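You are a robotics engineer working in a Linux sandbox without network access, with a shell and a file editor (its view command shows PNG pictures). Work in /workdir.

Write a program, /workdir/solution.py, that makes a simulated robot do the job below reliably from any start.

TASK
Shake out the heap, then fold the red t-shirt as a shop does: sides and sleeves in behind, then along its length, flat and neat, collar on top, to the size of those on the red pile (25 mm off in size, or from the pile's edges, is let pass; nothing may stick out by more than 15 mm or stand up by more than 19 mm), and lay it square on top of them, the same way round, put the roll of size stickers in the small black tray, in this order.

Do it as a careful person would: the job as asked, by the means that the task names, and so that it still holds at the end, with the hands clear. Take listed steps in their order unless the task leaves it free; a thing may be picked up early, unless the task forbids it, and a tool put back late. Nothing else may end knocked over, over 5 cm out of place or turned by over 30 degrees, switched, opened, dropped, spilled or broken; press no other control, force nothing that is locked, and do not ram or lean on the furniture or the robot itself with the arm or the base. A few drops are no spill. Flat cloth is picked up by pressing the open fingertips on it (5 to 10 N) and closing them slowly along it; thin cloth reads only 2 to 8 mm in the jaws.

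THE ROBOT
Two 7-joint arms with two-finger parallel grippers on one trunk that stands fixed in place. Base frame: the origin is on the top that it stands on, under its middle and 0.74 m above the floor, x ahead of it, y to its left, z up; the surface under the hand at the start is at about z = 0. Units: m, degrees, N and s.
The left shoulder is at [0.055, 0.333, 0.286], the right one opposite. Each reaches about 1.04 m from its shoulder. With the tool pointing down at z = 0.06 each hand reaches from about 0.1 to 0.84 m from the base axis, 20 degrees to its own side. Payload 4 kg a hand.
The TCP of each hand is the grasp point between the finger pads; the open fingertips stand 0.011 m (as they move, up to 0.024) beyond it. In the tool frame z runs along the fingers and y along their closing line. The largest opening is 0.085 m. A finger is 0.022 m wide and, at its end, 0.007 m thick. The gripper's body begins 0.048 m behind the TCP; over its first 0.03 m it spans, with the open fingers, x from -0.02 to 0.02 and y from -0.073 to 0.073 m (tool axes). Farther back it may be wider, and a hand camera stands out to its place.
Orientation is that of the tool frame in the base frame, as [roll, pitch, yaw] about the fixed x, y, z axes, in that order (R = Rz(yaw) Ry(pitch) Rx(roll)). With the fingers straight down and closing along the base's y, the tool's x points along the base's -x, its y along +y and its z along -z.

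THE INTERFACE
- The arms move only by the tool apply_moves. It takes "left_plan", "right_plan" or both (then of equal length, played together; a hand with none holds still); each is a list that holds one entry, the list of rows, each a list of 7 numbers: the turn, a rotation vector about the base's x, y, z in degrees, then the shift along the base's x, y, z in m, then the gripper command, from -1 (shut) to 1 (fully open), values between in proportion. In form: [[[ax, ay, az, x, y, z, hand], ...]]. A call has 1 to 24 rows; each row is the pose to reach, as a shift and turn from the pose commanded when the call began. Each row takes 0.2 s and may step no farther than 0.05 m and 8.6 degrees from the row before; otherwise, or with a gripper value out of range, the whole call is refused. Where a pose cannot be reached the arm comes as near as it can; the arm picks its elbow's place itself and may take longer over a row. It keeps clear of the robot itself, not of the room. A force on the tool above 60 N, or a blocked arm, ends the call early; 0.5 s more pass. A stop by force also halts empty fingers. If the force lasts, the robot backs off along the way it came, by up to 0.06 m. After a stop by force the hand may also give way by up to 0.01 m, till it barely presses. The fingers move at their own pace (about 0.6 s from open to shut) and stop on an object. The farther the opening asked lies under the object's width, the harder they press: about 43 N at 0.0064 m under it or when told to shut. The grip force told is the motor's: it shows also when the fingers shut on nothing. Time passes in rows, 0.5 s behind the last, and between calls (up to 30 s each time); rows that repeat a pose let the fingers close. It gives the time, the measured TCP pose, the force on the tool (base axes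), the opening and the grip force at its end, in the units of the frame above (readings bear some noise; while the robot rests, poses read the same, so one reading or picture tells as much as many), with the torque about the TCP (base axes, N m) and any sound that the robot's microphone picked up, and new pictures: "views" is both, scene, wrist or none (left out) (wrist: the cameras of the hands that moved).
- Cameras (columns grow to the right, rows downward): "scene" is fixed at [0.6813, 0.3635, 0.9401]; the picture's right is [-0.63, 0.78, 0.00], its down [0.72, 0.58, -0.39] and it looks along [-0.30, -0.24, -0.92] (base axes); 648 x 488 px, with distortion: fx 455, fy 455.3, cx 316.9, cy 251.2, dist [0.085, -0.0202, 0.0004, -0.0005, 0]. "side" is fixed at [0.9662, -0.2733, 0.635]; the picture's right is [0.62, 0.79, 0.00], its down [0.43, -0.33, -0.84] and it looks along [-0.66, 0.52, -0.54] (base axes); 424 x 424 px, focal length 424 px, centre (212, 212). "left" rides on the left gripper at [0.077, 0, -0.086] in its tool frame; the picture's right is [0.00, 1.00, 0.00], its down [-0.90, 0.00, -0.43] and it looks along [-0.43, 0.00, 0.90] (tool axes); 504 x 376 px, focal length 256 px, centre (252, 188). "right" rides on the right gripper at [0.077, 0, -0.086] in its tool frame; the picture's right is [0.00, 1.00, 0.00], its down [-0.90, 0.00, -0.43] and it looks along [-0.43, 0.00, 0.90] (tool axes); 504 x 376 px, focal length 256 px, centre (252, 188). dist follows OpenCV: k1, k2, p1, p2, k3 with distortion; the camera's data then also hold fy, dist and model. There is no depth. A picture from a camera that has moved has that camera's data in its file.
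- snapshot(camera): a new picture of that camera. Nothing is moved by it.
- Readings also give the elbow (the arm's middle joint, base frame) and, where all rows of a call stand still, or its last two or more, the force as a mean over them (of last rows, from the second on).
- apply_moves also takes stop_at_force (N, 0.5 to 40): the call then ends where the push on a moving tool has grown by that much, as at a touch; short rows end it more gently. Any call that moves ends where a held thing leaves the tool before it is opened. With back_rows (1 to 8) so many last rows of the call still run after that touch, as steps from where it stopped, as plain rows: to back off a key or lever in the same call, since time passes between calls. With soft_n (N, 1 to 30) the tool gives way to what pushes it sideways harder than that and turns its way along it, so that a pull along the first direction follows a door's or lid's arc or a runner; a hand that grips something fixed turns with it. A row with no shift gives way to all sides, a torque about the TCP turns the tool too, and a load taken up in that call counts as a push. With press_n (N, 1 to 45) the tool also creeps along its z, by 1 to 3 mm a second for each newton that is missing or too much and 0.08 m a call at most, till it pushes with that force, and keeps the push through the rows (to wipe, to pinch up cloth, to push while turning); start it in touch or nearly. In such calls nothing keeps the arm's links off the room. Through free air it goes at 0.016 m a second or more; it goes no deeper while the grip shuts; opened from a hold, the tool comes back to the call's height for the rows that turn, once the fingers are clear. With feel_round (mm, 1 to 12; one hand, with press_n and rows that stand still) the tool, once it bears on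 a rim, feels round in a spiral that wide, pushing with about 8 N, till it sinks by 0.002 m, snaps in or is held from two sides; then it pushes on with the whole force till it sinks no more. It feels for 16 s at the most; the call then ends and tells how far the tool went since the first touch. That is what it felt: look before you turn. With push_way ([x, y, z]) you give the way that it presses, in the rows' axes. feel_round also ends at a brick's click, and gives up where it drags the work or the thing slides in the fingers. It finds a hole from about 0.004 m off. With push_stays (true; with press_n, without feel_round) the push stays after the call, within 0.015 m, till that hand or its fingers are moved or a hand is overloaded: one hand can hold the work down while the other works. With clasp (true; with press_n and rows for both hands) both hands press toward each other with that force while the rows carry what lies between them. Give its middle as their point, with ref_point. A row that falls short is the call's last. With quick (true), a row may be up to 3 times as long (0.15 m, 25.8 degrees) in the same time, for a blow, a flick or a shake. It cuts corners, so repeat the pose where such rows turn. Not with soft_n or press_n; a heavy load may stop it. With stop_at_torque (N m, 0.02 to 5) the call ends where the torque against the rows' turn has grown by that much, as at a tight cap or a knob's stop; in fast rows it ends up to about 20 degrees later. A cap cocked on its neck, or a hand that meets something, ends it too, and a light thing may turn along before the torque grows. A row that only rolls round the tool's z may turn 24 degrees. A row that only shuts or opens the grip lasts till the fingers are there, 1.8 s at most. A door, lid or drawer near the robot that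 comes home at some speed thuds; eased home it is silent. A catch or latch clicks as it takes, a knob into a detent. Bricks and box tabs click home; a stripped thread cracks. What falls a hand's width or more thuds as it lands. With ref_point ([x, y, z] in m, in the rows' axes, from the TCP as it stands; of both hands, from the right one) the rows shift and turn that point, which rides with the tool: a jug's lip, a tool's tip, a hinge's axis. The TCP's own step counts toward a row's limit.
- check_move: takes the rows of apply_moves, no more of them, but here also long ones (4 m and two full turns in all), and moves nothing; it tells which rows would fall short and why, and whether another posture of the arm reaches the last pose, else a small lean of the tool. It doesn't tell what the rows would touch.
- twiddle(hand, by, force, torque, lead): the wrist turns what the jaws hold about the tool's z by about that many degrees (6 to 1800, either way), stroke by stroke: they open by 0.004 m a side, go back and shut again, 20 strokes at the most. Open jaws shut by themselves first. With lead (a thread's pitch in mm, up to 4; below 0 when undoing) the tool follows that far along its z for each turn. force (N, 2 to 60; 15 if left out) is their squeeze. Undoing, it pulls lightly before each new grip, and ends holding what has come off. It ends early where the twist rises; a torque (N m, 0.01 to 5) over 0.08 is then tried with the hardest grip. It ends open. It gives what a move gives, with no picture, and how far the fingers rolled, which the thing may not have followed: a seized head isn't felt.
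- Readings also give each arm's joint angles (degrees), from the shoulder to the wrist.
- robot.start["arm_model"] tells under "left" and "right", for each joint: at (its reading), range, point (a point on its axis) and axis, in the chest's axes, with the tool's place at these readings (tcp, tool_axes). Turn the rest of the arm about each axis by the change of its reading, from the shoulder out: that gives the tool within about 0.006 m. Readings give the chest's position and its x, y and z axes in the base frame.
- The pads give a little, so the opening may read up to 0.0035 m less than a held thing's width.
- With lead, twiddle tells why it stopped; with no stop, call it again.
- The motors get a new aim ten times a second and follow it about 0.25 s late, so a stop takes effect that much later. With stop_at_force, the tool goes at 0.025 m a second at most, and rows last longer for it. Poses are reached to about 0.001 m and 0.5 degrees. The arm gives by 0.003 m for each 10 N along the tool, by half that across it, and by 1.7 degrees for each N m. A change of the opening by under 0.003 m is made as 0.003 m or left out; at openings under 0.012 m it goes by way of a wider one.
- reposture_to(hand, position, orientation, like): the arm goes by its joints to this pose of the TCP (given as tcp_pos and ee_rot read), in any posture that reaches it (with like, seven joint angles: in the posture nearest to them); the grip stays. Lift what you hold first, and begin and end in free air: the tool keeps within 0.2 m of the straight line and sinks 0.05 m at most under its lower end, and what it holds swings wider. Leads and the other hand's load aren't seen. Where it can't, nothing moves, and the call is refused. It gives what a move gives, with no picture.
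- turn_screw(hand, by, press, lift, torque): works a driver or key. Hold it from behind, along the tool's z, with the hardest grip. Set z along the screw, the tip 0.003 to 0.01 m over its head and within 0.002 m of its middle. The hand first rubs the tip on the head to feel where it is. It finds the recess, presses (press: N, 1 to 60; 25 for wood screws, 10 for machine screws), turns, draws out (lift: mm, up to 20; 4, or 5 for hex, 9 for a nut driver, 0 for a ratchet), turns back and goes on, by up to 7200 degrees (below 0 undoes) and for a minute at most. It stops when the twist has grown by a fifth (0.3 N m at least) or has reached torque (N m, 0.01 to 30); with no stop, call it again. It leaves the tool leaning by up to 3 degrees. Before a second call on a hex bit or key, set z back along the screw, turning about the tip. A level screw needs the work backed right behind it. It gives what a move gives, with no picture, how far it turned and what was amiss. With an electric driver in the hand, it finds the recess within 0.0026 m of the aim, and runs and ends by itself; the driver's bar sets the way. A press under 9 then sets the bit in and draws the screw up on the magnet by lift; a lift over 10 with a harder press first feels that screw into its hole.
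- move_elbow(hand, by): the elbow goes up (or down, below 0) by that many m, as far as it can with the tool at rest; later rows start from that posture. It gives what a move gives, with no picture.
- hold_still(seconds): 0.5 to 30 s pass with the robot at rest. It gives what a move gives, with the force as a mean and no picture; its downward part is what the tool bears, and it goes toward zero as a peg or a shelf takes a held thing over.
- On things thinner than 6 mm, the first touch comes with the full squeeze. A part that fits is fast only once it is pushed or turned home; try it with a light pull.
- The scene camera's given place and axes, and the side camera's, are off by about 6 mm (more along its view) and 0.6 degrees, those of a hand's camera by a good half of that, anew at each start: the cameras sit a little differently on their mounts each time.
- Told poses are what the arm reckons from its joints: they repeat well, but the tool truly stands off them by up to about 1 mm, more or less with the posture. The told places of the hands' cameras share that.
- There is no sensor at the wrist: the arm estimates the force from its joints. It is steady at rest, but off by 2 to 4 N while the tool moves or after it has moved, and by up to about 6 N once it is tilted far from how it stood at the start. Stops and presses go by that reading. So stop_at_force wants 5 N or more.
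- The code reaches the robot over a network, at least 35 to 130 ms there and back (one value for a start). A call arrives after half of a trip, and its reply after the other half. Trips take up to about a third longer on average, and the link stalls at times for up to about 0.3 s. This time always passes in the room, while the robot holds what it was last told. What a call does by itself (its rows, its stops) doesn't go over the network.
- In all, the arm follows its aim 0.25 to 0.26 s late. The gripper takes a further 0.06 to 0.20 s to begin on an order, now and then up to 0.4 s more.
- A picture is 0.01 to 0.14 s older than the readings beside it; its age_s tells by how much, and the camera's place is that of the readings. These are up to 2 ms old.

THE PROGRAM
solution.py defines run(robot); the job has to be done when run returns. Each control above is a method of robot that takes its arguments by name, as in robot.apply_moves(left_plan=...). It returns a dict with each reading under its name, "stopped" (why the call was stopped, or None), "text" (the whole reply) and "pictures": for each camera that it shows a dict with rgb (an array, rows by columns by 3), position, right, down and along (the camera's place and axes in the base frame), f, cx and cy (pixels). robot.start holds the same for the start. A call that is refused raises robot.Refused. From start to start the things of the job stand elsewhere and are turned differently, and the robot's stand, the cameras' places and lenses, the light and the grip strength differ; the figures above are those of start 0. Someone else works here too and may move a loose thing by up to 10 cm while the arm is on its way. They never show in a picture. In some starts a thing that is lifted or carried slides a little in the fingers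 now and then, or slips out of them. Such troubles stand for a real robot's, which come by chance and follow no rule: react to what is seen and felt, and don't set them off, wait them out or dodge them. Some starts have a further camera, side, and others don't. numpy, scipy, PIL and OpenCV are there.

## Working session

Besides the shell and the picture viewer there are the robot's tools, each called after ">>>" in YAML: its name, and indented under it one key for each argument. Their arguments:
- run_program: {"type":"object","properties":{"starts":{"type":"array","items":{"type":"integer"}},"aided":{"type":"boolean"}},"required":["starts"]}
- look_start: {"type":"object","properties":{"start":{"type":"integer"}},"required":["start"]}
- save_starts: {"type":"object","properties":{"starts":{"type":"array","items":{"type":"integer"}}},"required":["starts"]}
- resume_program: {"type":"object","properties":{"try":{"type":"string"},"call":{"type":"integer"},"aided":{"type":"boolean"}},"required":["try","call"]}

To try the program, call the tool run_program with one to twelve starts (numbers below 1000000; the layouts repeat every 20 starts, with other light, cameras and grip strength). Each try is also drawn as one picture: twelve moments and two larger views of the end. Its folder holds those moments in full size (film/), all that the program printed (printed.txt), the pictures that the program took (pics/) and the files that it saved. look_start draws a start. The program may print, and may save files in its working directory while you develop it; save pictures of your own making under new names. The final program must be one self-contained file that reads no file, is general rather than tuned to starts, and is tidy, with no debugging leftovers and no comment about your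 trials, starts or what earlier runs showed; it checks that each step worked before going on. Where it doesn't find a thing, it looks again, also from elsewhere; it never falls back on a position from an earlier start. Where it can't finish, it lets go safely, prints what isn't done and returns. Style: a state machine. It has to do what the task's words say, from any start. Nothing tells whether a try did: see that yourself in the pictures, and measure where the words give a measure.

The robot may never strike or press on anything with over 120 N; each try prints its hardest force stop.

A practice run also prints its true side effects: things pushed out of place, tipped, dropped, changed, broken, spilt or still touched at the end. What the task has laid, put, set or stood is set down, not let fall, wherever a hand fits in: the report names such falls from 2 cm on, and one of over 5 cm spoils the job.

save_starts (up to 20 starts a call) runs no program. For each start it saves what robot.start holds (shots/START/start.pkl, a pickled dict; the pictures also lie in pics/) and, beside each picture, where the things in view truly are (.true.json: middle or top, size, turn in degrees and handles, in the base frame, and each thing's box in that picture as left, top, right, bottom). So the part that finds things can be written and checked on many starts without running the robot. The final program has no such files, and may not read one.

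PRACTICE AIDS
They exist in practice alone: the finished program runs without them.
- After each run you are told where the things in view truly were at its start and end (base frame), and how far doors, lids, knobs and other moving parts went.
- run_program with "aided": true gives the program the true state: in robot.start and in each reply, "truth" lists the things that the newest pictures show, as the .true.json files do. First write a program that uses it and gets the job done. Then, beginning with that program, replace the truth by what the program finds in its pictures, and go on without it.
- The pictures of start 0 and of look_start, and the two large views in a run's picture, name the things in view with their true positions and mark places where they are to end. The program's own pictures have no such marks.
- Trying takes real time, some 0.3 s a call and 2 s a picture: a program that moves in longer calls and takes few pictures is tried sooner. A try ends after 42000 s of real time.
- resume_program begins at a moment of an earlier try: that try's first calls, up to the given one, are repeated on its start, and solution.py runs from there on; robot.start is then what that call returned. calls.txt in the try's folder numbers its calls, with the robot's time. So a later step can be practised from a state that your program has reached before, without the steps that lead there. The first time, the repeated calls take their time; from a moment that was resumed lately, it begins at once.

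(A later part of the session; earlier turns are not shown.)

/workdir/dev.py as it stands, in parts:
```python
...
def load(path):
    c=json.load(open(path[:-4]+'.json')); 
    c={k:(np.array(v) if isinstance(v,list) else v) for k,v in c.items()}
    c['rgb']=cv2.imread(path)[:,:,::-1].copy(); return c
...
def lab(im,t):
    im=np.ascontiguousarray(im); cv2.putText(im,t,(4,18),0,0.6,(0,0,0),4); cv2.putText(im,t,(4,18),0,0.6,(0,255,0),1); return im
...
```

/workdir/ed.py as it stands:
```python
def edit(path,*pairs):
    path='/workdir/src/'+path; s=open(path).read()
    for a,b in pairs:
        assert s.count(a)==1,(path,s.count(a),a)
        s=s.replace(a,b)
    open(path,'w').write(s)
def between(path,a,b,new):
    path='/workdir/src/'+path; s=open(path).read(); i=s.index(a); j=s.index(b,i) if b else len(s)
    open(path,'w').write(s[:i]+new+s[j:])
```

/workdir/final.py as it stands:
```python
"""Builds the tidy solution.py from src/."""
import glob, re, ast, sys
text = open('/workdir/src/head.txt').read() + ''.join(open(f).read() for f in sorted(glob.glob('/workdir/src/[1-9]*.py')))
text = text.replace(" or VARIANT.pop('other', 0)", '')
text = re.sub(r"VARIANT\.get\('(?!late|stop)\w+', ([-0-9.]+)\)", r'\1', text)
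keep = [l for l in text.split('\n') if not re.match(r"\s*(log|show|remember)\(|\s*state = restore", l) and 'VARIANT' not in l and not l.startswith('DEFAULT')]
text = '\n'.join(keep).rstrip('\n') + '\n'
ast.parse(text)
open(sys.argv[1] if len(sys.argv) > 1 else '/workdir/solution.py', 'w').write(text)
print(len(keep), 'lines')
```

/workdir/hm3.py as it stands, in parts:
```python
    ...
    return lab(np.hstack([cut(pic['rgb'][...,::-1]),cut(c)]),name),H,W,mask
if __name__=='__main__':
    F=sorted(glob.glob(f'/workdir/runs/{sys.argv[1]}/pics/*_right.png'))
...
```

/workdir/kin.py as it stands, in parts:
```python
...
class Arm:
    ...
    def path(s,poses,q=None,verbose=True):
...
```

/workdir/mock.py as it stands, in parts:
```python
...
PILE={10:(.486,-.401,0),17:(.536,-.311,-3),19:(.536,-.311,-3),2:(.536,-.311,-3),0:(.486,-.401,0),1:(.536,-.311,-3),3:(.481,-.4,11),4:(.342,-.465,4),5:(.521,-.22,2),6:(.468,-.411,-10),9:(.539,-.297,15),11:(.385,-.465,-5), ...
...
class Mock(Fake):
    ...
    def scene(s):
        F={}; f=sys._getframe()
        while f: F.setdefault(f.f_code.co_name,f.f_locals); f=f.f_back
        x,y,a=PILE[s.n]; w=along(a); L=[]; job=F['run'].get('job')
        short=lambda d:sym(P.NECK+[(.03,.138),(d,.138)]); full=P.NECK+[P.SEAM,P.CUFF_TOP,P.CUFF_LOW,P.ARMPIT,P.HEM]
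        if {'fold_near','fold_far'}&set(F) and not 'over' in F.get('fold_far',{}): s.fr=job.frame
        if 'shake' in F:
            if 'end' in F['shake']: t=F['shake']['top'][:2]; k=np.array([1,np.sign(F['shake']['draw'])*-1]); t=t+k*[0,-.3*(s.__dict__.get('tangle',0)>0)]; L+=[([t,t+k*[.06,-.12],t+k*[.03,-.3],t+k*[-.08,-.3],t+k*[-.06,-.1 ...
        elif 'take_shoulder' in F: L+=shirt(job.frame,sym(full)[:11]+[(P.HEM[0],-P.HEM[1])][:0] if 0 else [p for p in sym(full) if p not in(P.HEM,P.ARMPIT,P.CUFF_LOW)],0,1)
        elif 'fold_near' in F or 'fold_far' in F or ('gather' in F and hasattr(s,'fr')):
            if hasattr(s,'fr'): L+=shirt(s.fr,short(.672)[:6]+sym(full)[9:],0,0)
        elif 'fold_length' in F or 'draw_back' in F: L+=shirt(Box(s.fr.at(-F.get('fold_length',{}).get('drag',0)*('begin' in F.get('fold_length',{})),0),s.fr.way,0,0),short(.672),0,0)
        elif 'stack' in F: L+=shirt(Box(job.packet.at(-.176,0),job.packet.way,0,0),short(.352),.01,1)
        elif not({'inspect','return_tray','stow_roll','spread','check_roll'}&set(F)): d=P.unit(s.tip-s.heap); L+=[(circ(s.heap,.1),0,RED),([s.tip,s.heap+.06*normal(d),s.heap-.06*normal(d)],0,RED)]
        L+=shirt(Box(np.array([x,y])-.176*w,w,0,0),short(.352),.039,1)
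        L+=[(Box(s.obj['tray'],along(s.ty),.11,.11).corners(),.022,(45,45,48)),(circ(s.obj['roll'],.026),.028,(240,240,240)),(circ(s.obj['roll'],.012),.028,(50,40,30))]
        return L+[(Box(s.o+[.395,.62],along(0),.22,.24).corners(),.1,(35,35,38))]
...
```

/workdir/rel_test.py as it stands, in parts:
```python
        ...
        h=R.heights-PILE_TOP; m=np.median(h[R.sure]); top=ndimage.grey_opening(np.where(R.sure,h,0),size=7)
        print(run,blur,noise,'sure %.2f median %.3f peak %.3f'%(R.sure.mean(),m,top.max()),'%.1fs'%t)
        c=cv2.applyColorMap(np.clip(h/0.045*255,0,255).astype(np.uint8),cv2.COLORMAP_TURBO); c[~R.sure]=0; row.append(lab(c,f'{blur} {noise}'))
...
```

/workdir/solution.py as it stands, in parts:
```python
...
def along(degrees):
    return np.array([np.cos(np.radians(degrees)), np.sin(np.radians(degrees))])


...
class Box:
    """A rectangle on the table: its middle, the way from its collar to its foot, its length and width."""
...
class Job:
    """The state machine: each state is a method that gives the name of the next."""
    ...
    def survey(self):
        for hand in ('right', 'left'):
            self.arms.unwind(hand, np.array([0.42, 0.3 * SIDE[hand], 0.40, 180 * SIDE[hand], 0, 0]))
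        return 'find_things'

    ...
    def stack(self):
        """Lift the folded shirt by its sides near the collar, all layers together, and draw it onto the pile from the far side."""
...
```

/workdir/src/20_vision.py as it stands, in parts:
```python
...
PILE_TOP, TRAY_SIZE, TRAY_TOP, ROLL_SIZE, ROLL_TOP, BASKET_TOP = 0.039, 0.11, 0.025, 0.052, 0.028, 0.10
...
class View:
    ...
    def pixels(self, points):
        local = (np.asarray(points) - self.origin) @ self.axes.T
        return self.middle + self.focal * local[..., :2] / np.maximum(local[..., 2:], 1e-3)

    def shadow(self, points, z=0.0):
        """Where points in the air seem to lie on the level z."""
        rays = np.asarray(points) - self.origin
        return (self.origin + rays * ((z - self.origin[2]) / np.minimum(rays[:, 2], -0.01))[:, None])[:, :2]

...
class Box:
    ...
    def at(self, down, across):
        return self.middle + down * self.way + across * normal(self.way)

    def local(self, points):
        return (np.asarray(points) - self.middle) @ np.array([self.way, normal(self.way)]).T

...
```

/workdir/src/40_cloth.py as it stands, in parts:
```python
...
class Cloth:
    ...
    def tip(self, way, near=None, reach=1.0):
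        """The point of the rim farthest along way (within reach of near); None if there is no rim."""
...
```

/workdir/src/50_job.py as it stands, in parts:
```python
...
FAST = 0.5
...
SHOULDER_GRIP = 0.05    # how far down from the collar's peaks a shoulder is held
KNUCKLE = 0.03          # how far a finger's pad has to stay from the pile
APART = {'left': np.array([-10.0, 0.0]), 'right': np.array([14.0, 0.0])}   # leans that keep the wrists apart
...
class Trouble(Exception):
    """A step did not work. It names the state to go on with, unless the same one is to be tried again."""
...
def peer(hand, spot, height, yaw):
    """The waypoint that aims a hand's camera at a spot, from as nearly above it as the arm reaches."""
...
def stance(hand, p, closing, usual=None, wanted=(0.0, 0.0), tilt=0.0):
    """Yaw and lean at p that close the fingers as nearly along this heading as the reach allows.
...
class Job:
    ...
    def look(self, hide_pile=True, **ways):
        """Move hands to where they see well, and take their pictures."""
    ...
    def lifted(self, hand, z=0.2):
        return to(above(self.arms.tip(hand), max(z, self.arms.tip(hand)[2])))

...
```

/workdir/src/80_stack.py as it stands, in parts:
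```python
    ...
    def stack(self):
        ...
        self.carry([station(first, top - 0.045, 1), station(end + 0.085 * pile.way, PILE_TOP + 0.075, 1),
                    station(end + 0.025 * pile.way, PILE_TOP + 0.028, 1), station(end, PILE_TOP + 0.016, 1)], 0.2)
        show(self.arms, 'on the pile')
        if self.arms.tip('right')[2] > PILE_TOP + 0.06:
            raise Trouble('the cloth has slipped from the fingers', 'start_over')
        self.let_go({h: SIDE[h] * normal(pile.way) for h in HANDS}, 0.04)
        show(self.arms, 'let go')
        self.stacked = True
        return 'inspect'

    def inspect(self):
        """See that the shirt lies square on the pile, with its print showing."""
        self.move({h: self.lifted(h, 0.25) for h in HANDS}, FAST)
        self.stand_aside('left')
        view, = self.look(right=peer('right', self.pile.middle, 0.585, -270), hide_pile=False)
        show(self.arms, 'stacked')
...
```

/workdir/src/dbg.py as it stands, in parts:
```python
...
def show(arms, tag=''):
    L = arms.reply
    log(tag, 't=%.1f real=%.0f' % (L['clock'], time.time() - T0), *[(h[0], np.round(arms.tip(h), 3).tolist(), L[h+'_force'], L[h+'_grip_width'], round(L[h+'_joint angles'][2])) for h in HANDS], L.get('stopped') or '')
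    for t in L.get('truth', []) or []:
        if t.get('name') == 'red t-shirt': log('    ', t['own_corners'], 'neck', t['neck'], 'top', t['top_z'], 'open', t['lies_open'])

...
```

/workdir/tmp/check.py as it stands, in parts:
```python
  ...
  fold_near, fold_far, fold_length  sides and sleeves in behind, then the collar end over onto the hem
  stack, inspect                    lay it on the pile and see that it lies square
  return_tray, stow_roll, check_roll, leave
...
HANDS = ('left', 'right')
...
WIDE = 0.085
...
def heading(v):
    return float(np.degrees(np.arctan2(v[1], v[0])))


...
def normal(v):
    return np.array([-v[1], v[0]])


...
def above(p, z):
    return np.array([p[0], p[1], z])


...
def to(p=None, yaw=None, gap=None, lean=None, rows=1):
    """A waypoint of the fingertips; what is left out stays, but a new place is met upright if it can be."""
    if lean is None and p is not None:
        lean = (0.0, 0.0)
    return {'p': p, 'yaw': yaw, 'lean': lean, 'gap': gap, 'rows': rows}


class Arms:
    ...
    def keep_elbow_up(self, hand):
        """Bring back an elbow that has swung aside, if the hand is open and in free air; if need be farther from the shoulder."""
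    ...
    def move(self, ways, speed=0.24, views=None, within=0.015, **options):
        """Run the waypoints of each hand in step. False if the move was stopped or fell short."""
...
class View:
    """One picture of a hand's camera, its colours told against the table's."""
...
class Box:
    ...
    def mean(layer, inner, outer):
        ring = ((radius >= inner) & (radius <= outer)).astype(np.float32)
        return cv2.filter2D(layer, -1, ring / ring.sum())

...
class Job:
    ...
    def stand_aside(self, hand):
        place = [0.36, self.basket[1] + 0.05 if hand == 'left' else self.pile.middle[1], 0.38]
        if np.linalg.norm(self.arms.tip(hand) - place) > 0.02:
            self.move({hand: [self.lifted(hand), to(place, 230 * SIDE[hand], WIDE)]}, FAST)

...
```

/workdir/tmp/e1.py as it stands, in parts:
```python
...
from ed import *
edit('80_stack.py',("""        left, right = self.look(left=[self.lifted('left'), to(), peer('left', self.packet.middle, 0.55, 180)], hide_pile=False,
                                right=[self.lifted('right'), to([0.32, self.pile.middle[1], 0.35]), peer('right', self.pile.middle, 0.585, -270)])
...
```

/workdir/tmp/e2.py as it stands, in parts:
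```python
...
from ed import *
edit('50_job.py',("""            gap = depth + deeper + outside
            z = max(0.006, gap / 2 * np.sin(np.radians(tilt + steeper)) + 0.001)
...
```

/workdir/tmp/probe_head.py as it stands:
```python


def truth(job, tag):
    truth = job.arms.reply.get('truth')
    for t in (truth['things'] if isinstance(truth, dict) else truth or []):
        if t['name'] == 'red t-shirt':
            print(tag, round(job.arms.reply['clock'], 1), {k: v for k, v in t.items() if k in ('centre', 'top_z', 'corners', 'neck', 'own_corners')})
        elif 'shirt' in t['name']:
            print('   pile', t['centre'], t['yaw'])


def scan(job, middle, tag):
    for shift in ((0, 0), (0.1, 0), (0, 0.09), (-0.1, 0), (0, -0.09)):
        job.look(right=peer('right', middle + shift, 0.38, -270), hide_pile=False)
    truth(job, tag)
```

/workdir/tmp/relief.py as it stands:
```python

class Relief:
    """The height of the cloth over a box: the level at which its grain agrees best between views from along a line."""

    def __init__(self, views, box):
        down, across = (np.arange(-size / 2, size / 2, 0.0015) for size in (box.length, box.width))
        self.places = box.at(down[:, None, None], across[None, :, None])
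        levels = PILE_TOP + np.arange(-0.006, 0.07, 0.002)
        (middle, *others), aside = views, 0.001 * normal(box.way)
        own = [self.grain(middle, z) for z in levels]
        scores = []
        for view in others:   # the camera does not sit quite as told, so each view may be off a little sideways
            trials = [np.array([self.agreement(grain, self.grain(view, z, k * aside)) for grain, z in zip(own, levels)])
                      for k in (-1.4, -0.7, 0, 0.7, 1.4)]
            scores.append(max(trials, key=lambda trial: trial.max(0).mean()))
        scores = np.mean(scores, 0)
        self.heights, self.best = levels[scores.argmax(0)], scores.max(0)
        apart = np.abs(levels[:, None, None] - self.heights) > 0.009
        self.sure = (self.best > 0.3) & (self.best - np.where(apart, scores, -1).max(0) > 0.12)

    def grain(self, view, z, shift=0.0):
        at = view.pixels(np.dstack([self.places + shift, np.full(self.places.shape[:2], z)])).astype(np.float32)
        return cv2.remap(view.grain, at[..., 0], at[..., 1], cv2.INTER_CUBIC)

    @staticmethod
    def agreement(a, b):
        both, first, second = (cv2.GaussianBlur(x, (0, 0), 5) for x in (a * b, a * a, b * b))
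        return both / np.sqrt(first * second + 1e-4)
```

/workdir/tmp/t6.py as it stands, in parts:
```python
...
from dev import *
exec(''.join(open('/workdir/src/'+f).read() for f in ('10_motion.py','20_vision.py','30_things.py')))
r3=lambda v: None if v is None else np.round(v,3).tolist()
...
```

View /workdir/tmp/a.png

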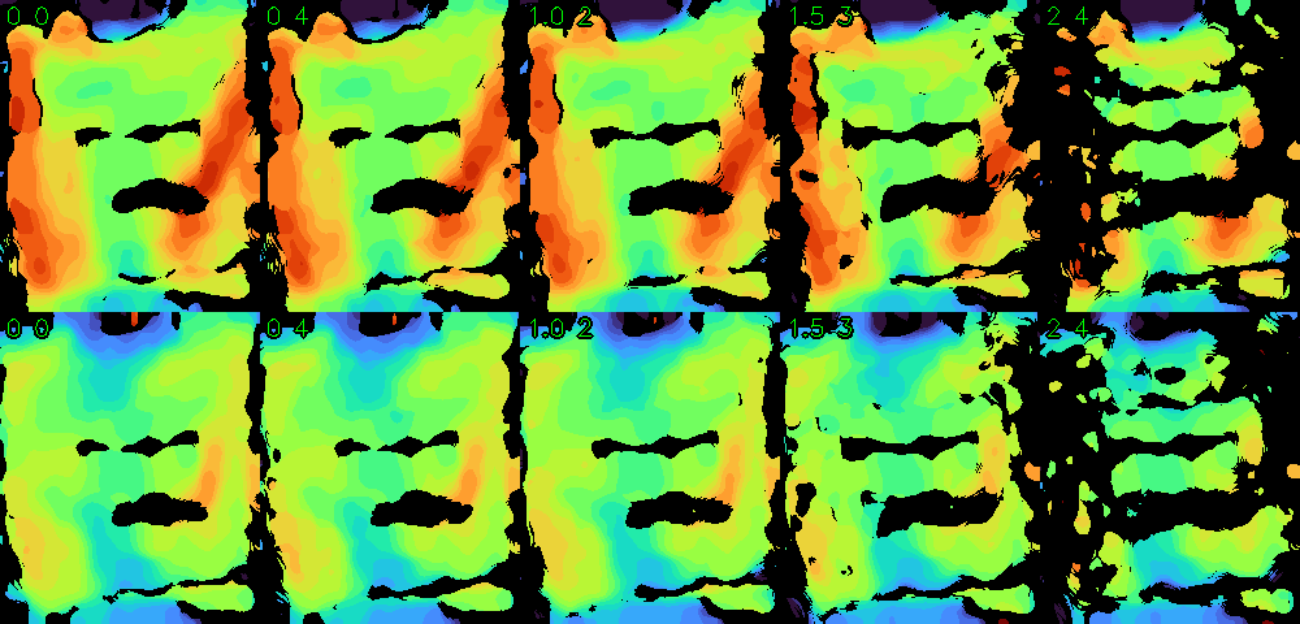

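```bash
cd /workdir; python - <<'EOF'
from ed import *
edit('20_vision.py',("    def shadow(self, points, z=0.0):",
'''    def grain(self):
        """The fine pattern in the picture, with strong edges toned down."""
        light = np.log(self.image[..., :3].mean(-1))
        fine = light - cv2.GaussianBlur(light, (0, 0), 3)
        return np.tanh(fine / (2.5 * np.median(np.abs(fine)) + 1e-4)) * self.image[..., 3]

    def shadow(self, points, z=0.0):'''))
s=open('src/40_cloth.py').read().rstrip('\n')+'\n'
s+='''

class Relief:
    """The height of the cloth on the pile: the level at which its grain agrees best between three views along the pile."""

    def __init__(self, views, pile):
        down, across = (np.arange(-size / 2 - 0.01, size / 2 + 0.01, 0.0015) for size in (pile.length, pile.width))
        self.places = pile.at(down[:, None, None], across[None, :, None])
        self.levels = PILE_TOP + np.arange(-0.006, 0.07, 0.002)
        middle, scores = self.sweep(views[1]), 0.0
        for view in views[::2]:   # the camera does not sit quite as told, so a view may be off sideways
            trials = [self.agreement(middle, self.sweep(view, 0.0007 * k * normal(pile.way))) for k in range(-2, 3)]
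            scores += max(trials, key=lambda trial: trial.max(0).mean()) / 2
        heights, best = self.levels[scores.argmax(0)], scores.max(0)
        rival = np.where(np.abs(self.levels[:, None, None] - heights) > 0.009, scores, -1).max(0)
        sure = (best > 0.3) & (best > rival + 0.12)
        surface = np.median(heights[sure]) if sure.any() else PILE_TOP
        self.rise = ndimage.grey_opening(np.where(sure, heights - surface, 0.0), size=7)

    def sweep(self, view, shift=0.0):
        """The view's grain as it looks from above, for each level."""
        grain, shape = view.grain(), self.places.shape[:2]
        maps = (view.pixels(np.dstack([self.places + shift, np.full(shape, z)])).astype(np.float32) for z in self.levels)
        return [cv2.remap(grain, at[..., 0], at[..., 1], cv2.INTER_CUBIC) for at in maps]

    @staticmethod
    def agreement(firsts, seconds):
        def near(layer):
            return cv2.GaussianBlur(layer, (0, 0), 5)

        return np.array([near(a * b) / np.sqrt(near(a * a) * near(b * b) + 1e-4) for a, b in zip(firsts, seconds)])

    def bumps(self, height):
        """The places that stand up from the surface by more than this, the highest first."""
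        rise, found = np.where(self.rise > height, ndimage.gaussian_filter(self.rise, 3) + 1, 0), []
        while rise.any():
            found.append(self.places[np.unravel_index(rise.argmax(), rise.shape)])
            rise[np.linalg.norm(self.places - found[-1], axis=-1) < 0.035] = 0
        return found
'''
open('src/40_cloth.py','w').write(s)
edit('80_stack.py',
("""        return 'inspect'

    def inspect(self):
        \"\"\"See that the shirt lies square on the pile, with its print showing.\"\"\"
        self.move({h: self.lifted(h, 0.25) for h in HANDS}, FAST)
        self.stand_aside('left')
""",
"""        return 'flatten'

    def pat(self, places):
        \"\"\"Press the right fingertips straight down on these places of the pile, one after the other.\"\"\"
        pile = self.pile
        inner = np.array([pile.length / 2 - 0.02, pile.width / 2 - 0.028])
        for place in places:
            p = above(pile.at(*np.clip(pile.local(place), -inner, inner)), PILE_TOP + 0.006)
            with suppress(Trouble):   # a place out of reach is left out
                yaw, lean = stance('right', p, heading(pile.way) + 90)
                if np.linalg.norm(self.arms.tip('right') - p) > 0.15:
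                    self.move({'right': to(p + [0, 0, 0.09], yaw, PAT_GAP, lean)}, FAST)
                over = to(p + [0, 0, 0.047], yaw, PAT_GAP, lean)
                if not self.move({'right': [over, to(p, lean=lean, rows=2), to(rows=2), over]}):
                    self.move({'right': self.lifted('right', 0.12)})
        self.move({'right': self.lifted('right')}, FAST)

    def flatten(self):
        \"\"\"Pat the shirt down all over, from its foot to its collar, and again wherever it is seen to stand up.\"\"\"
        self.move({h: self.lifted(h, 0.25) for h in HANDS}, FAST)
        self.stand_aside('left')
        self.move({'right': to(above(self.pile.at(0.1, 0), 0.32), gap=WIDE)}, FAST)
        self.arms.keep_elbow_up('right')
        places = [self.pile.at(down, across * (-1) ** row) for row, down in enumerate(np.linspace(0.15, -0.135, 6))
                  for across in (-0.105, -0.035, 0.035, 0.105)]
        for _ in range(3):
            self.pat(places)
            views = [self.look(right=peer('right', self.pile.at(down, 0), 0.41, heading(self.pile.way) - 270), hide_pile=False)[0]
                     for down in (-0.1, 0.0, 0.1)]
            relief = Relief(views, self.pile)
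            places = relief.bumps(0.009)[:6]
            show(self.arms, 'patted')
            log('relief', relief.rise.max(), [np.round(self.pile.local(p), 3).tolist() for p in places])
            if not places:
                break
        if relief.bumps(0.019):
            raise Trouble('the shirt does not lie flat on the pile', 'take_off')
        return 'inspect'

    def inspect(self):
        \"\"\"See that the shirt lies square on the pile, with its print showing.\"\"\"
"""))
edit('50_job.py',("KNUCKLE = ","PAT_GAP = 0.026         # the opening of the fingers that pat the cloth down\nKNUCKLE = "))
edit('head.txt',("  stack, inspect                    lay it on the pile and see that it lies square","  stack, flatten, inspect           lay it on the pile, pat it flat and see that it lies square"))
EOF
python final.py tmp/cand.py; python lint.py tmp/cand.py; cat fake.py | head -70; cat clr.py | head -30
```

```text
1547 lines
unused def run
"""Kinematics-only stand-in for the robot: checks row limits and reach offline."""
import numpy as np, pickle, json, glob
from kin import *
class Refused(Exception): pass
class Fake:
    Refused=Refused
    def __init__(s,n,truth=None):
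        s.S=pickle.load(open(f'/workdir/shots/{n}/start.pkl','rb')); s.arm={h:Arm(h,s.S) for h in('left','right')}
        s.q={h:a.at.copy() for h,a in s.arm.items()}; s.w={h:0.085 for h in s.q}; s.t=0
        s.truth=list({t['name']:t for f in glob.glob(f'/workdir/shots/{n}/pics/*.true.json') for t in json.load(open(f))['things']}.values()); s.hook=truth
        s.start=dict(s.S,truth=s.truth); s.ncall=0; s.mind=9
    def rep(s):
        d=dict(s.S,truth=s.truth,clock=s.t,text='',stopped=None); s.ncall+=1
        for h,a in s.arm.items():
            x,R,P,_=a.fk(s.q[h]); d[h+'_tcp_pos']=np.round(x,4).tolist(); d[h+'_ee_rot']=Rot.from_matrix(R).as_euler('xyz',degrees=True).tolist()
            d[h+'_joint angles']=np.round(np.degrees(s.q[h]),1).tolist(); d[h+'_grip_width']=s.w[h]
        if s.hook: s.hook(s,d)
        return d
    def gap(s):
        C=[];D=[]
        for h,a in s.arm.items():
            x,R,P,_=a.fk(s.q[h]); K=[P[0]*[1,1,0],P[1],P[3],P[5],x-R[:,2]*0.1]; w=0.03+0.3*s.w[h]
            C.append(np.vstack([np.linspace(K[i],K[i+1],12) for i in range(4)]+[x+np.array([[.08,.03,-.1],[.08,-.03,-.1],[0,w,-.06],[0,-w,-.06],[0,0,0]])@R.T]))
            D.append(np.r_[[.047]*48,.022,.022,.02,.02,.02])
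        G=np.linalg.norm(C[0][:,None]-C[1][None],axis=2)-D[0][:,None]-D[1]
        return (round(G.min(),3),*map(int,np.unravel_index(G.argmin(),G.shape)))
    def apply_moves(s,left_plan=None,right_plan=None,quick=False,**kw):
        P={h:p[0] for h,p in(('left',left_plan),('right',right_plan)) if p}; k=3 if quick else 1
        O={h:s.arm[h].fk(s.q[h])[:2] for h in P}; n=len(next(iter(P.values()))); assert n<=24
        worst={h:(0,0) for h in P}; g=(9,)
        for i in range(n):
            for h,p in P.items():
                r=np.array(p[i]); r0=np.array(p[i-1]) if i else np.zeros(7)
                assert np.linalg.norm(r[3:6]-r0[3:6])<=0.05*k+1e-9 and abs(r[6])<=1+1e-9,(h,i,r,r0)
                assert np.degrees((Rot.from_rotvec(np.radians(r[:3]))*Rot.from_rotvec(np.radians(r0[:3])).inv()).magnitude())<=8.6*k
                s.q[h],e,a=s.arm[h].ik(O[h][0]+r[3:6],Rot.from_rotvec(np.radians(r[:3])).as_matrix()@O[h][1],s.q[h],it=12,up=0.0)
                worst[h]=max(worst[h],(e,a)); s.w[h]=max(0.006,(r[6]+1)*0.0425)
            g=min(g,s.gap())
        for h in P:
            if worst[h][0]>0.002 or worst[h][1]>1: print('call',s.ncall+1,h,'short',np.round(worst[h],3),np.round(np.degrees(s.q[h])),np.round(s.arm[h].fk(s.q[h])[0],2))
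        s.worst=min(getattr(s,'worst',(9,)),g)
        s.t+=0.2*n+0.6; return s.rep()
    def reposture_to(s,hand,position,orientation,like=None):
        s.q[hand],e,a=s.arm[hand].ik(np.array(position),Rot.from_euler('xyz',orientation,degrees=True).as_matrix(),np.radians(like),up=0); s.t+=3
        if e>0.002: print('reposture short',e)
        return s.rep()
    def snapshot(s,camera): return s.rep()
    def hold_still(s,seconds): s.t+=seconds; return s.rep()
from vis3 import *
for run in map(int,sys.argv[1:]):
  for s in runs(run):
    ls=L(run,s)
    if '== fold_length' not in ls: continue
    b=pile(run,s); i=ls.index('== fold_length'); g=[l for l in ls[i:] if l.startswith('edge grips')]
    if not g: continue
    G=re.findall(r"\('(\w+)', (\[.*?\]), -?\d+, (\[.*?\])\)",g[0]); gap=float(g[0].split()[-1])
    out=[]
    for h,p,l in G:
        p=np.array(eval(p)); d,a=b.local(p-[0,gap/2]); out.append(f'{h[0]} {a-b.width/2:.3f} (down {d:+.2f}) tilt {eval(l)[1]:.0f}')
    st=[l for l in ls[i:] if l.startswith('strip')][0]; v=[float(x) for x in re.findall(r'-?\d+\.\d+',st)]
    f=[float(x) for x in re.findall(r'-?\d+\.\d+',[x for x in ls if x.startswith('found')][0])]
    pa=[l for l in ls[i:] if l.startswith('pile again')]
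    print(run,s,*out,f'hem-basket {f[8]-(v[1]+v[3]/2):.3f}','pile turn',round(f[4]),pa[0][18:70] if pa else '')
```

```bash
cd /workdir; cat > flat_test.py <<'EOF'
import sys; sys.path.insert(0,'/workdir')
from mock import *
import itertools
for n in map(int,sys.argv[1:]):
  for dx,dy,da in ((0,0,0),(-0.03,0.03,-15),(0.03,-0.03,15)):
    m=Mock(n); job=P.Job(m); job.survey(); x,y,a=PILE[n]
    job.pile=Box([x+dx,y+dy],along(np.clip(a+da,-20,20)),0.35,0.274); job.basket=m.o+[.505,.5]; job.table_edge=.78+m.o[0]
    job.move({'right':P.to(above(job.pile.at(-0.1,-0.14),0.13),-180+a,0.04),'left':P.to([0.4,0.1,0.2],200,0.04)},0.5)
    m.scene=lambda:[]; low=[]; t=m.t; cnt=[0]; o=m.apply_moves
    def spy(**k):
        d=o(**k); low.append(d['right_elbow'][2]); cnt[0]+=1; return d
    m.apply_moves=spy; m.worst=(9,)
    r=job.flatten(); print(n,np.round(job.pile.middle,2),round(P.heading(job.pile.way)),r,'t %.0f calls %d lowest elbow %.2f'%(m.t-t,cnt[0],min(low)),m.worst)
EOF
cp tmp/cand.py solution.py; cd tmp; (python ../flat_test.py 4 14 12 > f1.txt 2>&1 &  python ../flat_test.py 5 9 0 11 > f2.txt 2>&1; wait); cat f1.txt f2.txt; cd ..; cp tmp/solution_017.py solution.py
```

```text
4 [ 0.34 -0.46] 4 inspect t 58 calls 32 lowest elbow 0.62 (np.float64(0.457), 35, 20)
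4 [ 0.31 -0.44] -11 inspect t 58 calls 32 lowest elbow 0.64 (np.float64(0.46), 46, 14)
4 [ 0.37 -0.5 ] 19 inspect t 58 calls 32 lowest elbow 0.60 (np.float64(0.459), 46, 15)
14 [ 0.37 -0.45] -2 inspect t 58 calls 32 lowest elbow 0.62 (np.float64(0.455), 35, 19)
14 [ 0.34 -0.42] -17 inspect t 58 calls 32 lowest elbow 0.64 (np.float64(0.461), 47, 13)
14 [ 0.4  -0.48] 13 inspect t 58 calls 32 lowest elbow 0.59 (np.float64(0.457), 42, 17)
12 [ 0.41 -0.45] 2 inspect t 58 calls 32 lowest elbow 0.59 (np.float64(0.454), 35, 20)
12 [ 0.38 -0.42] -13 inspect t 58 calls 32 lowest elbow 0.62 (np.float64(0.456), 35, 19)
12 [ 0.44 -0.48] 17 inspect t 58 calls 32 lowest elbow 0.57 (np.float64(0.457), 44, 16)
5 [ 0.52 -0.22] 2 inspect t 58 calls 32 lowest elbow 0.52 (np.float64(0.342), 50, 51)
5 [ 0.49 -0.19] -13 inspect t 59 calls 32 lowest elbow 0.53 (np.float64(0.287), 50, 51)
5 [ 0.55 -0.25] 17 inspect t 59 calls 32 lowest elbow 0.50 (np.float64(0.394), 35, 28)
9 [ 0.54 -0.3 ] 15 inspect t 59 calls 32 lowest elbow 0.52 (np.float64(0.42), 35, 27)
9 [ 0.51 -0.27] 0 inspect t 59 calls 32 lowest elbow 0.55 (np.float64(0.381), 50, 49)
9 [ 0.57 -0.33] 20 inspect t 58 calls 32 lowest elbow 0.47 (np.float64(0.421), 35, 21)
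0 [ 0.49 -0.4 ] 0 inspect t 58 calls 32 lowest elbow 0.56 (np.float64(0.442), 35, 20)
0 [ 0.46 -0.37] -15 inspect t 58 calls 32 lowest elbow 0.58 (np.float64(0.449), 35, 20)
0 [ 0.52 -0.43] 15 inspect t 58 calls 32 lowest elbow 0.52 (np.float64(0.445), 37, 20)
11 [ 0.38 -0.46] -5 inspect t 58 calls 32 lowest elbow 0.60 (np.float64(0.455), 35, 20)
11 [ 0.36 -0.44] -20 inspect t 58 calls 32 lowest elbow 0.63 (np.float64(0.46), 46, 14)
11 [ 0.42 -0.5 ] 10 inspect t 58 calls 32 lowest elbow 0.58 (np.float64(0.458), 44, 16)
```

```bash
cd /workdir
cat > tmp/probe_tail.py <<'EOF'


def run(robot):
    """Probe: the flatten state on a finished stack."""
    job = Job(robot)
    job.pile, job.basket, job.table_edge = Box([0.383, -0.43], along(5), 0.351, 0.274), np.array([0.455, 0.45]), 0.73
    job.move({'right': to(above(job.pile.at(-0.1, -0.14), 0.14), -175, 0.04)}, FAST)
    bumps = Relief.bumps

    def told(relief, height):
        found = bumps(relief, height)
        print('relief', round(relief.rise.max(), 3), height, [np.round(job.pile.local(p), 3).tolist() for p in found], job.arms.reply['right_joint angles'], job.arms.reply['right_elbow'])
        truth(job, 'patted')
        return found
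    Relief.bumps = told
    print(job.flatten(), job.inspect(), job.undone)
EOF
cat tmp/cand.py tmp/probe_head.py tmp/probe_tail.py > solution.py
```

```text
(no output)
```

>>> resume_program:
  try: "017_start95"
  call: 117
  aided: true

```text
start 95: the program ran to its end; ended at 431 s after 46 calls; force stops 0; side effects: none; picture: runs/022_start95/film.png
truly, at the start (base frame, m): red t-shirt middle [0.444, -0.055, 0.041], its own corners (two of the hem, then the upper outer ends) [[0.349, -0.068, 0.009], [0.452, -0.033, 0.001], [0.358, -0.162, 0.008], [0.369, 0.009, 0.001]], the middle of its top edge [0.55, -0.089, 0.004], 12% lying open; roll of size stickers middle [0.606, 0.279, 0.014], turned 51.0 degrees; band tray top [0.454, 0.291, 0.004], turned 119.0 degrees; small black tray middle [0.454, 0.291, 0.013], turned 119.0 degrees; pink face towel middle [0.36, 0.566, 0.033], its own corners [[0.37, 0.534, 0.007], [0.315, 0.658, 0.027], [0.418, 0.55, 0.007], [0.334, 0.468, 0.043]], 18% lying open; towel basket middle [0.345, 0.57, 0.05], turned 90.0 degrees
truly, at the end (base frame, m): red t-shirt middle [0.394, -0.422, 0.049], its own corners (two of the hem, then the upper outer ends) [[0.25, -0.51, 0.041], [0.267, -0.41, 0.049], [0.356, -0.496, 0.048], [0.386, -0.373, 0.054]], the middle of its top edge [0.227, -0.442, 0.041], 28% lying open; roll of size stickers middle [0.455, 0.293, 0.018], turned 52.0 degrees; band tray top [0.453, 0.292, 0.004], turned 119.0 degrees; folded red t-shirt middle [0.377, -0.43, 0.029], turned 95.0 degrees; pink face towel middle [0.36, 0.566, 0.033], its own corners [[0.37, 0.534, 0.007], [0.315, 0.658, 0.027], [0.418, 0.55, 0.007], [0.334, 0.468, 0.043]], 18% lying open; towel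 basket middle [0.345, 0.57, 0.05], turned 90.0 degrees; folded red t-shirt middle [0.373, -0.438, 0.009], turned 92.0 degrees
relief 0.01 0.009 [[0.112, -0.121], [0.017, 0.147]] [-10.8, 16.2, -19.7, 89.4, 17.9, 76.7, -97.4] [0.1731, -0.3568, 0.6899]
patted 405.8 {'centre': [0.394, -0.422, 0.049], 'corners': [[0.534, -0.274, 0.048], [0.191, -0.316, 0.04], [0.237, -0.565, 0.047], [0.556, -0.545, 0.053]], 'top_z': 0.069, 'own_corners': [[0.25, -0.51, 0.041], [0.267, -0.41, 0.049], [0.356, -0.496, 0.048], [0.386, -0.373, 0.054]], 'neck': [0.227, -0.442, 0.041]}
   pile [0.377, -0.43, 0.029] 95.0
   pile [0.373, -0.438, 0.009] 92.0
relief 0.006 0.009 [] [-10.9, 16.2, -20.0, 89.4, 18.0, 76.5, -97.7] [0.172, -0.358, 0.69]
patted 426.6 {'centre': [0.394, -0.422, 0.049], 'corners': [[0.534, -0.274, 0.048], [0.191, -0.316, 0.04], [0.237, -0.565, 0.047], [0.556, -0.545, 0.054]], 'top_z': 0.069, 'own_corners': [[0.25, -0.51, 0.041], [0.267, -0.41, 0.049], [0.356, -0.496, 0.048], [0.386, -0.373, 0.054]], 'neck': [0.227, -0.442, 0.041]}
   pile [0.377, -0.43, 0.029] 95.0
   pile [0.373, -0.438, 0.009] 92.0
relief 0.006 0.019 [] [-10.9, 16.2, -20.0, 89.4, 18.0, 76.5, -97.7] [0.172, -0.358, 0.69]
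patted 426.6 {'centre': [0.394, -0.422, 0.049], 'corners': [[0.534, -0.274, 0.048], [0.191, -0.316, 0.04], [0.237, -0.565, 0.047], [0.556, -0.545, 0.054]], 'top_z': 0.069, 'own_corners': [[0.25, -0.51, 0.041], [0.267, -0.41, 0.049], [0.356, -0.496, 0.048], [0.386, -0.373, 0.054]], 'neck': [0.227, -0.442, 0.041]}
   pile [0.377, -0.43, 0.029] 95.0
   pile [0.373, -0.438, 0.009] 92.0
inspect return_tray {'roll': 'the roll of stickers is not in the tray'}
```

```bash
cd /workdir; cp tmp/solution_017.py solution.py; ls runs/022_start95/pics | grep png
```

```text
186_right.png
187_right.png
189_right.png
195_right.png
198_right.png
200_right.png
201_right.png
```

```bash
cd /workdir; cat > rel_vis.py <<'EOF'
import sys,glob,time,warnings; warnings.simplefilter('ignore')
from dev import load,lab
exec(open('/workdir/tmp/cand.py').read().replace("        self.rise = nd","        self.H, self.sure, self.surface = heights, sure, surface\n        self.rise = nd"))
def relief_tile(F,box,name,k=1.5):
    V=[View(load(f),0.085) for f in F]; R=Relief(V,box); h=R.H-PILE_TOP
    c=cv2.applyColorMap(np.clip(h/0.045*255,0,255).astype(np.uint8),cv2.COLORMAP_TURBO); c[~R.sure]=0
    txt='%s surf %.0f rise %.0f'%(name,1000*(R.surface-PILE_TOP),1000*R.rise.max())
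    c=cv2.resize(c,None,fx=k,fy=k); c=cv2.copyMakeBorder(c,0,max(0,380-c.shape[0]),0,max(0,300-c.shape[1]),0)[:380,:300]
    return lab(c,txt),R,txt+' sure %.2f'%R.sure.mean()
if __name__=='__main__':
    F=sorted(glob.glob('/workdir/runs/022_start95/pics/*_right.png')); box=Box([0.383,-0.43],along(5),0.351,0.274)
    T=[relief_tile(F[k:k+3],box,str(k)) for k in (0,3)]; print([t[2] for t in T])
    cv2.imwrite('/workdir/tmp/a.png',np.hstack([t[0] for t in T]+[cv2.resize(cv2.imread(F[4]),(510,380))]))
EOF
python rel_vis.py
```

```text
['0 surf 20 rise 10 sure 0.83', '3 surf 22 rise 6 sure 0.83']
```

View /workdir/tmp/a.png

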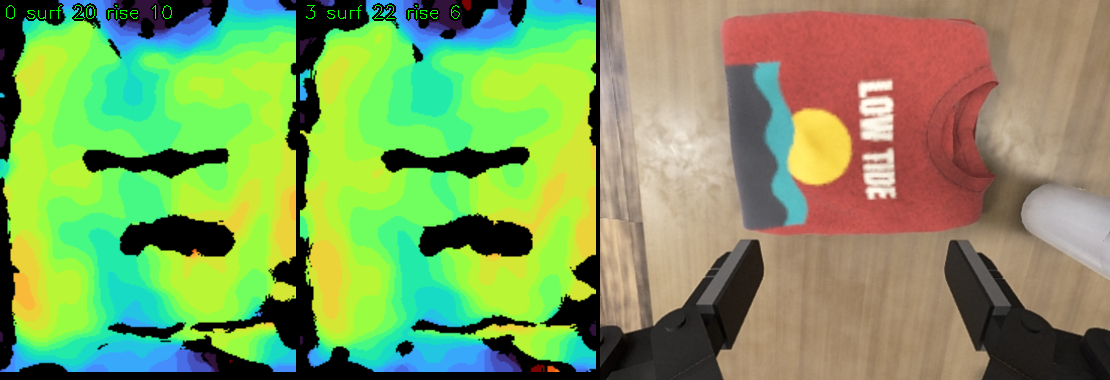

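```bash
cd /workdir; python - <<'EOF'
from ed import *
edit('80_stack.py',("relief.bumps(0.009)[:6]","relief.bumps(0.011)[:6]"))
EOF
python final.py; cp solution.py tmp/cand.py; cp solution.py tmp/solution_023.py; rm -rf tmp/src_023; cp -r src tmp/src_023; python lint.py solution.py; diff tmp/solution_017.py solution.py; sed -i "s/elif not({'inspect',/elif not({'flatten','inspect',/" mock.py; cd tmp; (python ../mock2.py 14:none 5:spill > f1.txt 2>&1 & python ../mock2.py 9:none 3:twist > f2.txt 2>&1; wait); cat f1.txt f2.txt; cd ..
```

```text
1547 lines
unused def run
9c9
<   stack, inspect                    lay it on the pile and see that it lies square
---
>   stack, flatten, inspect           lay it on the pile, pat it flat and see that it lies square
298a299,304
>     def grain(self):
>         """The fine pattern in the picture, with strong edges toned down."""
>         light = np.log(self.image[..., :3].mean(-1))
>         fine = light - cv2.GaussianBlur(light, (0, 0), 3)
>         return np.tanh(fine / (2.5 * np.median(np.abs(fine)) + 1e-4)) * self.image[..., 3]
> 
609a616,654
> class Relief:
>     """The height of the cloth on the pile: the level at which its grain agrees best between three views along the pile."""
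> 
>     def __init__(self, views, pile):
>         down, across = (np.arange(-size / 2 - 0.01, size / 2 + 0.01, 0.0015) for size in (pile.length, pile.width))
>         self.places = pile.at(down[:, None, None], across[None, :, None])
>         self.levels = PILE_TOP + np.arange(-0.006, 0.07, 0.002)
>         middle, scores = self.sweep(views[1]), 0.0
>         for view in views[::2]:   # the camera does not sit quite as told, so a view may be off sideways
>             trials = [self.agreement(middle, self.sweep(view, 0.0007 * k * normal(pile.way))) for k in range(-2, 3)]
>             scores += max(trials, key=lambda trial: trial.max(0).mean()) / 2
>         heights, best = self.levels[scores.argmax(0)], scores.max(0)
>         rival = np.where(np.abs(self.levels[:, None, None] - heights) > 0.009, scores, -1).max(0)
>         sure = (best > 0.3) & (best > rival + 0.12)
>         surface = np.median(heights[sure]) if sure.any() else PILE_TOP
>         self.rise = ndimage.grey_opening(np.where(sure, heights - surface, 0.0), size=7)
> 
>     def sweep(self, view, shift=0.0):
>         """The view's grain as it looks from above, for each level."""
>         grain, shape = view.grain(), self.places.shape[:2]
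>         maps = (view.pixels(np.dstack([self.places + shift, np.full(shape, z)])).astype(np.float32) for z in self.levels)
>         return [cv2.remap(grain, at[..., 0], at[..., 1], cv2.INTER_CUBIC) for at in maps]
> 
>     @staticmethod
>     def agreement(firsts, seconds):
>         def near(layer):
>             return cv2.GaussianBlur(layer, (0, 0), 5)
> 
>         return np.array([near(a * b) / np.sqrt(near(a * a) * near(b * b) + 1e-4) for a, b in zip(firsts, seconds)])
> 
>     def bumps(self, height):
>         """The places that stand up from the surface by more than this, the highest first."""
>         rise, found = np.where(self.rise > height, ndimage.gaussian_filter(self.rise, 3) + 1, 0), []
>         while rise.any():
>             found.append(self.places[np.unravel_index(rise.argmax(), rise.shape)])
>             rise[np.linalg.norm(self.places - found[-1], axis=-1) < 0.035] = 0
>         return found
> 
> 
621a667
> PAT_GAP = 0.026         # the opening of the fingers that pat the cloth down
1396a1443,1477
>         return 'flatten'
> 
>     def pat(self, places):
>         """Press the right fingertips straight down on these places of the pile, one after the other."""
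>         pile = self.pile
>         inner = np.array([pile.length / 2 - 0.02, pile.width / 2 - 0.028])
>         for place in places:
>             p = above(pile.at(*np.clip(pile.local(place), -inner, inner)), PILE_TOP + 0.006)
>             with suppress(Trouble):   # a place out of reach is left out
>                 yaw, lean = stance('right', p, heading(pile.way) + 90)
>                 if np.linalg.norm(self.arms.tip('right') - p) > 0.15:
>                     self.move({'right': to(p + [0, 0, 0.09], yaw, PAT_GAP, lean)}, FAST)
>                 over = to(p + [0, 0, 0.047], yaw, PAT_GAP, lean)
>                 if not self.move({'right': [over, to(p, lean=lean, rows=2), to(rows=2), over]}):
>                     self.move({'right': self.lifted('right', 0.12)})
>         self.move({'right': self.lifted('right')}, FAST)
> 
>     def flatten(self):
>         """Pat the shirt down all over, from its foot to its collar, and again wherever it is seen to stand up."""
>         self.move({h: self.lifted(h, 0.25) for h in HANDS}, FAST)
>         self.stand_aside('left')
>         self.move({'right': to(above(self.pile.at(0.1, 0), 0.32), gap=WIDE)}, FAST)
>         self.arms.keep_elbow_up('right')
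>         places = [self.pile.at(down, across * (-1) ** row) for row, down in enumerate(np.linspace(0.15, -0.135, 6))
>                   for across in (-0.105, -0.035, 0.035, 0.105)]
>         for _ in range(3):
>             self.pat(places)
>             views = [self.look(right=peer('right', self.pile.at(down, 0), 0.41, heading(self.pile.way) - 270), hide_pile=False)[0]
>                      for down in (-0.1, 0.0, 0.1)]
>             relief = Relief(views, self.pile)
>             places = relief.bumps(0.011)[:6]
>             if not places:
>                 break
>         if relief.bumps(0.019):
>             raise Trouble('the shirt does not lie flat on the pile', 'take_off')
1401,1402d1481
<         self.move({h: self.lifted(h, 0.25) for h in HANDS}, FAST)
<         self.stand_aside('left')
call 95 right short [0.    1.897] [ 107.  -21.   32.  120.   23.   68. -173.] [ 0.23 -0.12  0.32]
Done.
14:none 338 gather shake spread take_s turn_o fold_n fold_f fold_l stack flatte inspec return stow_r check_ leave (np.float64(0.04), 47, 49)
Setback in inspect: the shirt does not lie square on the pile.
Done.
5:spill 560 gather shake spread take_s turn_o fold_n fold_f fold_l stack flatte inspec take_o start_ shake spread take_s turn_o fold_n fold_f fold_l stack flatte inspec return stow_r check_ leave (np.float64(0.027), 17, 35)
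Done.
9:none 317 gather shake spread take_s turn_o fold_n fold_f fold_l stack flatte inspec return stow_r check_ leave (np.float64(0.043), 48, 51)
Setback in fold_near: a layer of the hem has slipped from the fingers.
Done.
3:twist 426 gather shake spread take_s turn_o fold_n gather shake spread take_s turn_o fold_n fold_f fold_l stack flatte inspec return stow_r check_ leave (np.float64(0.064), 48, 51)
```

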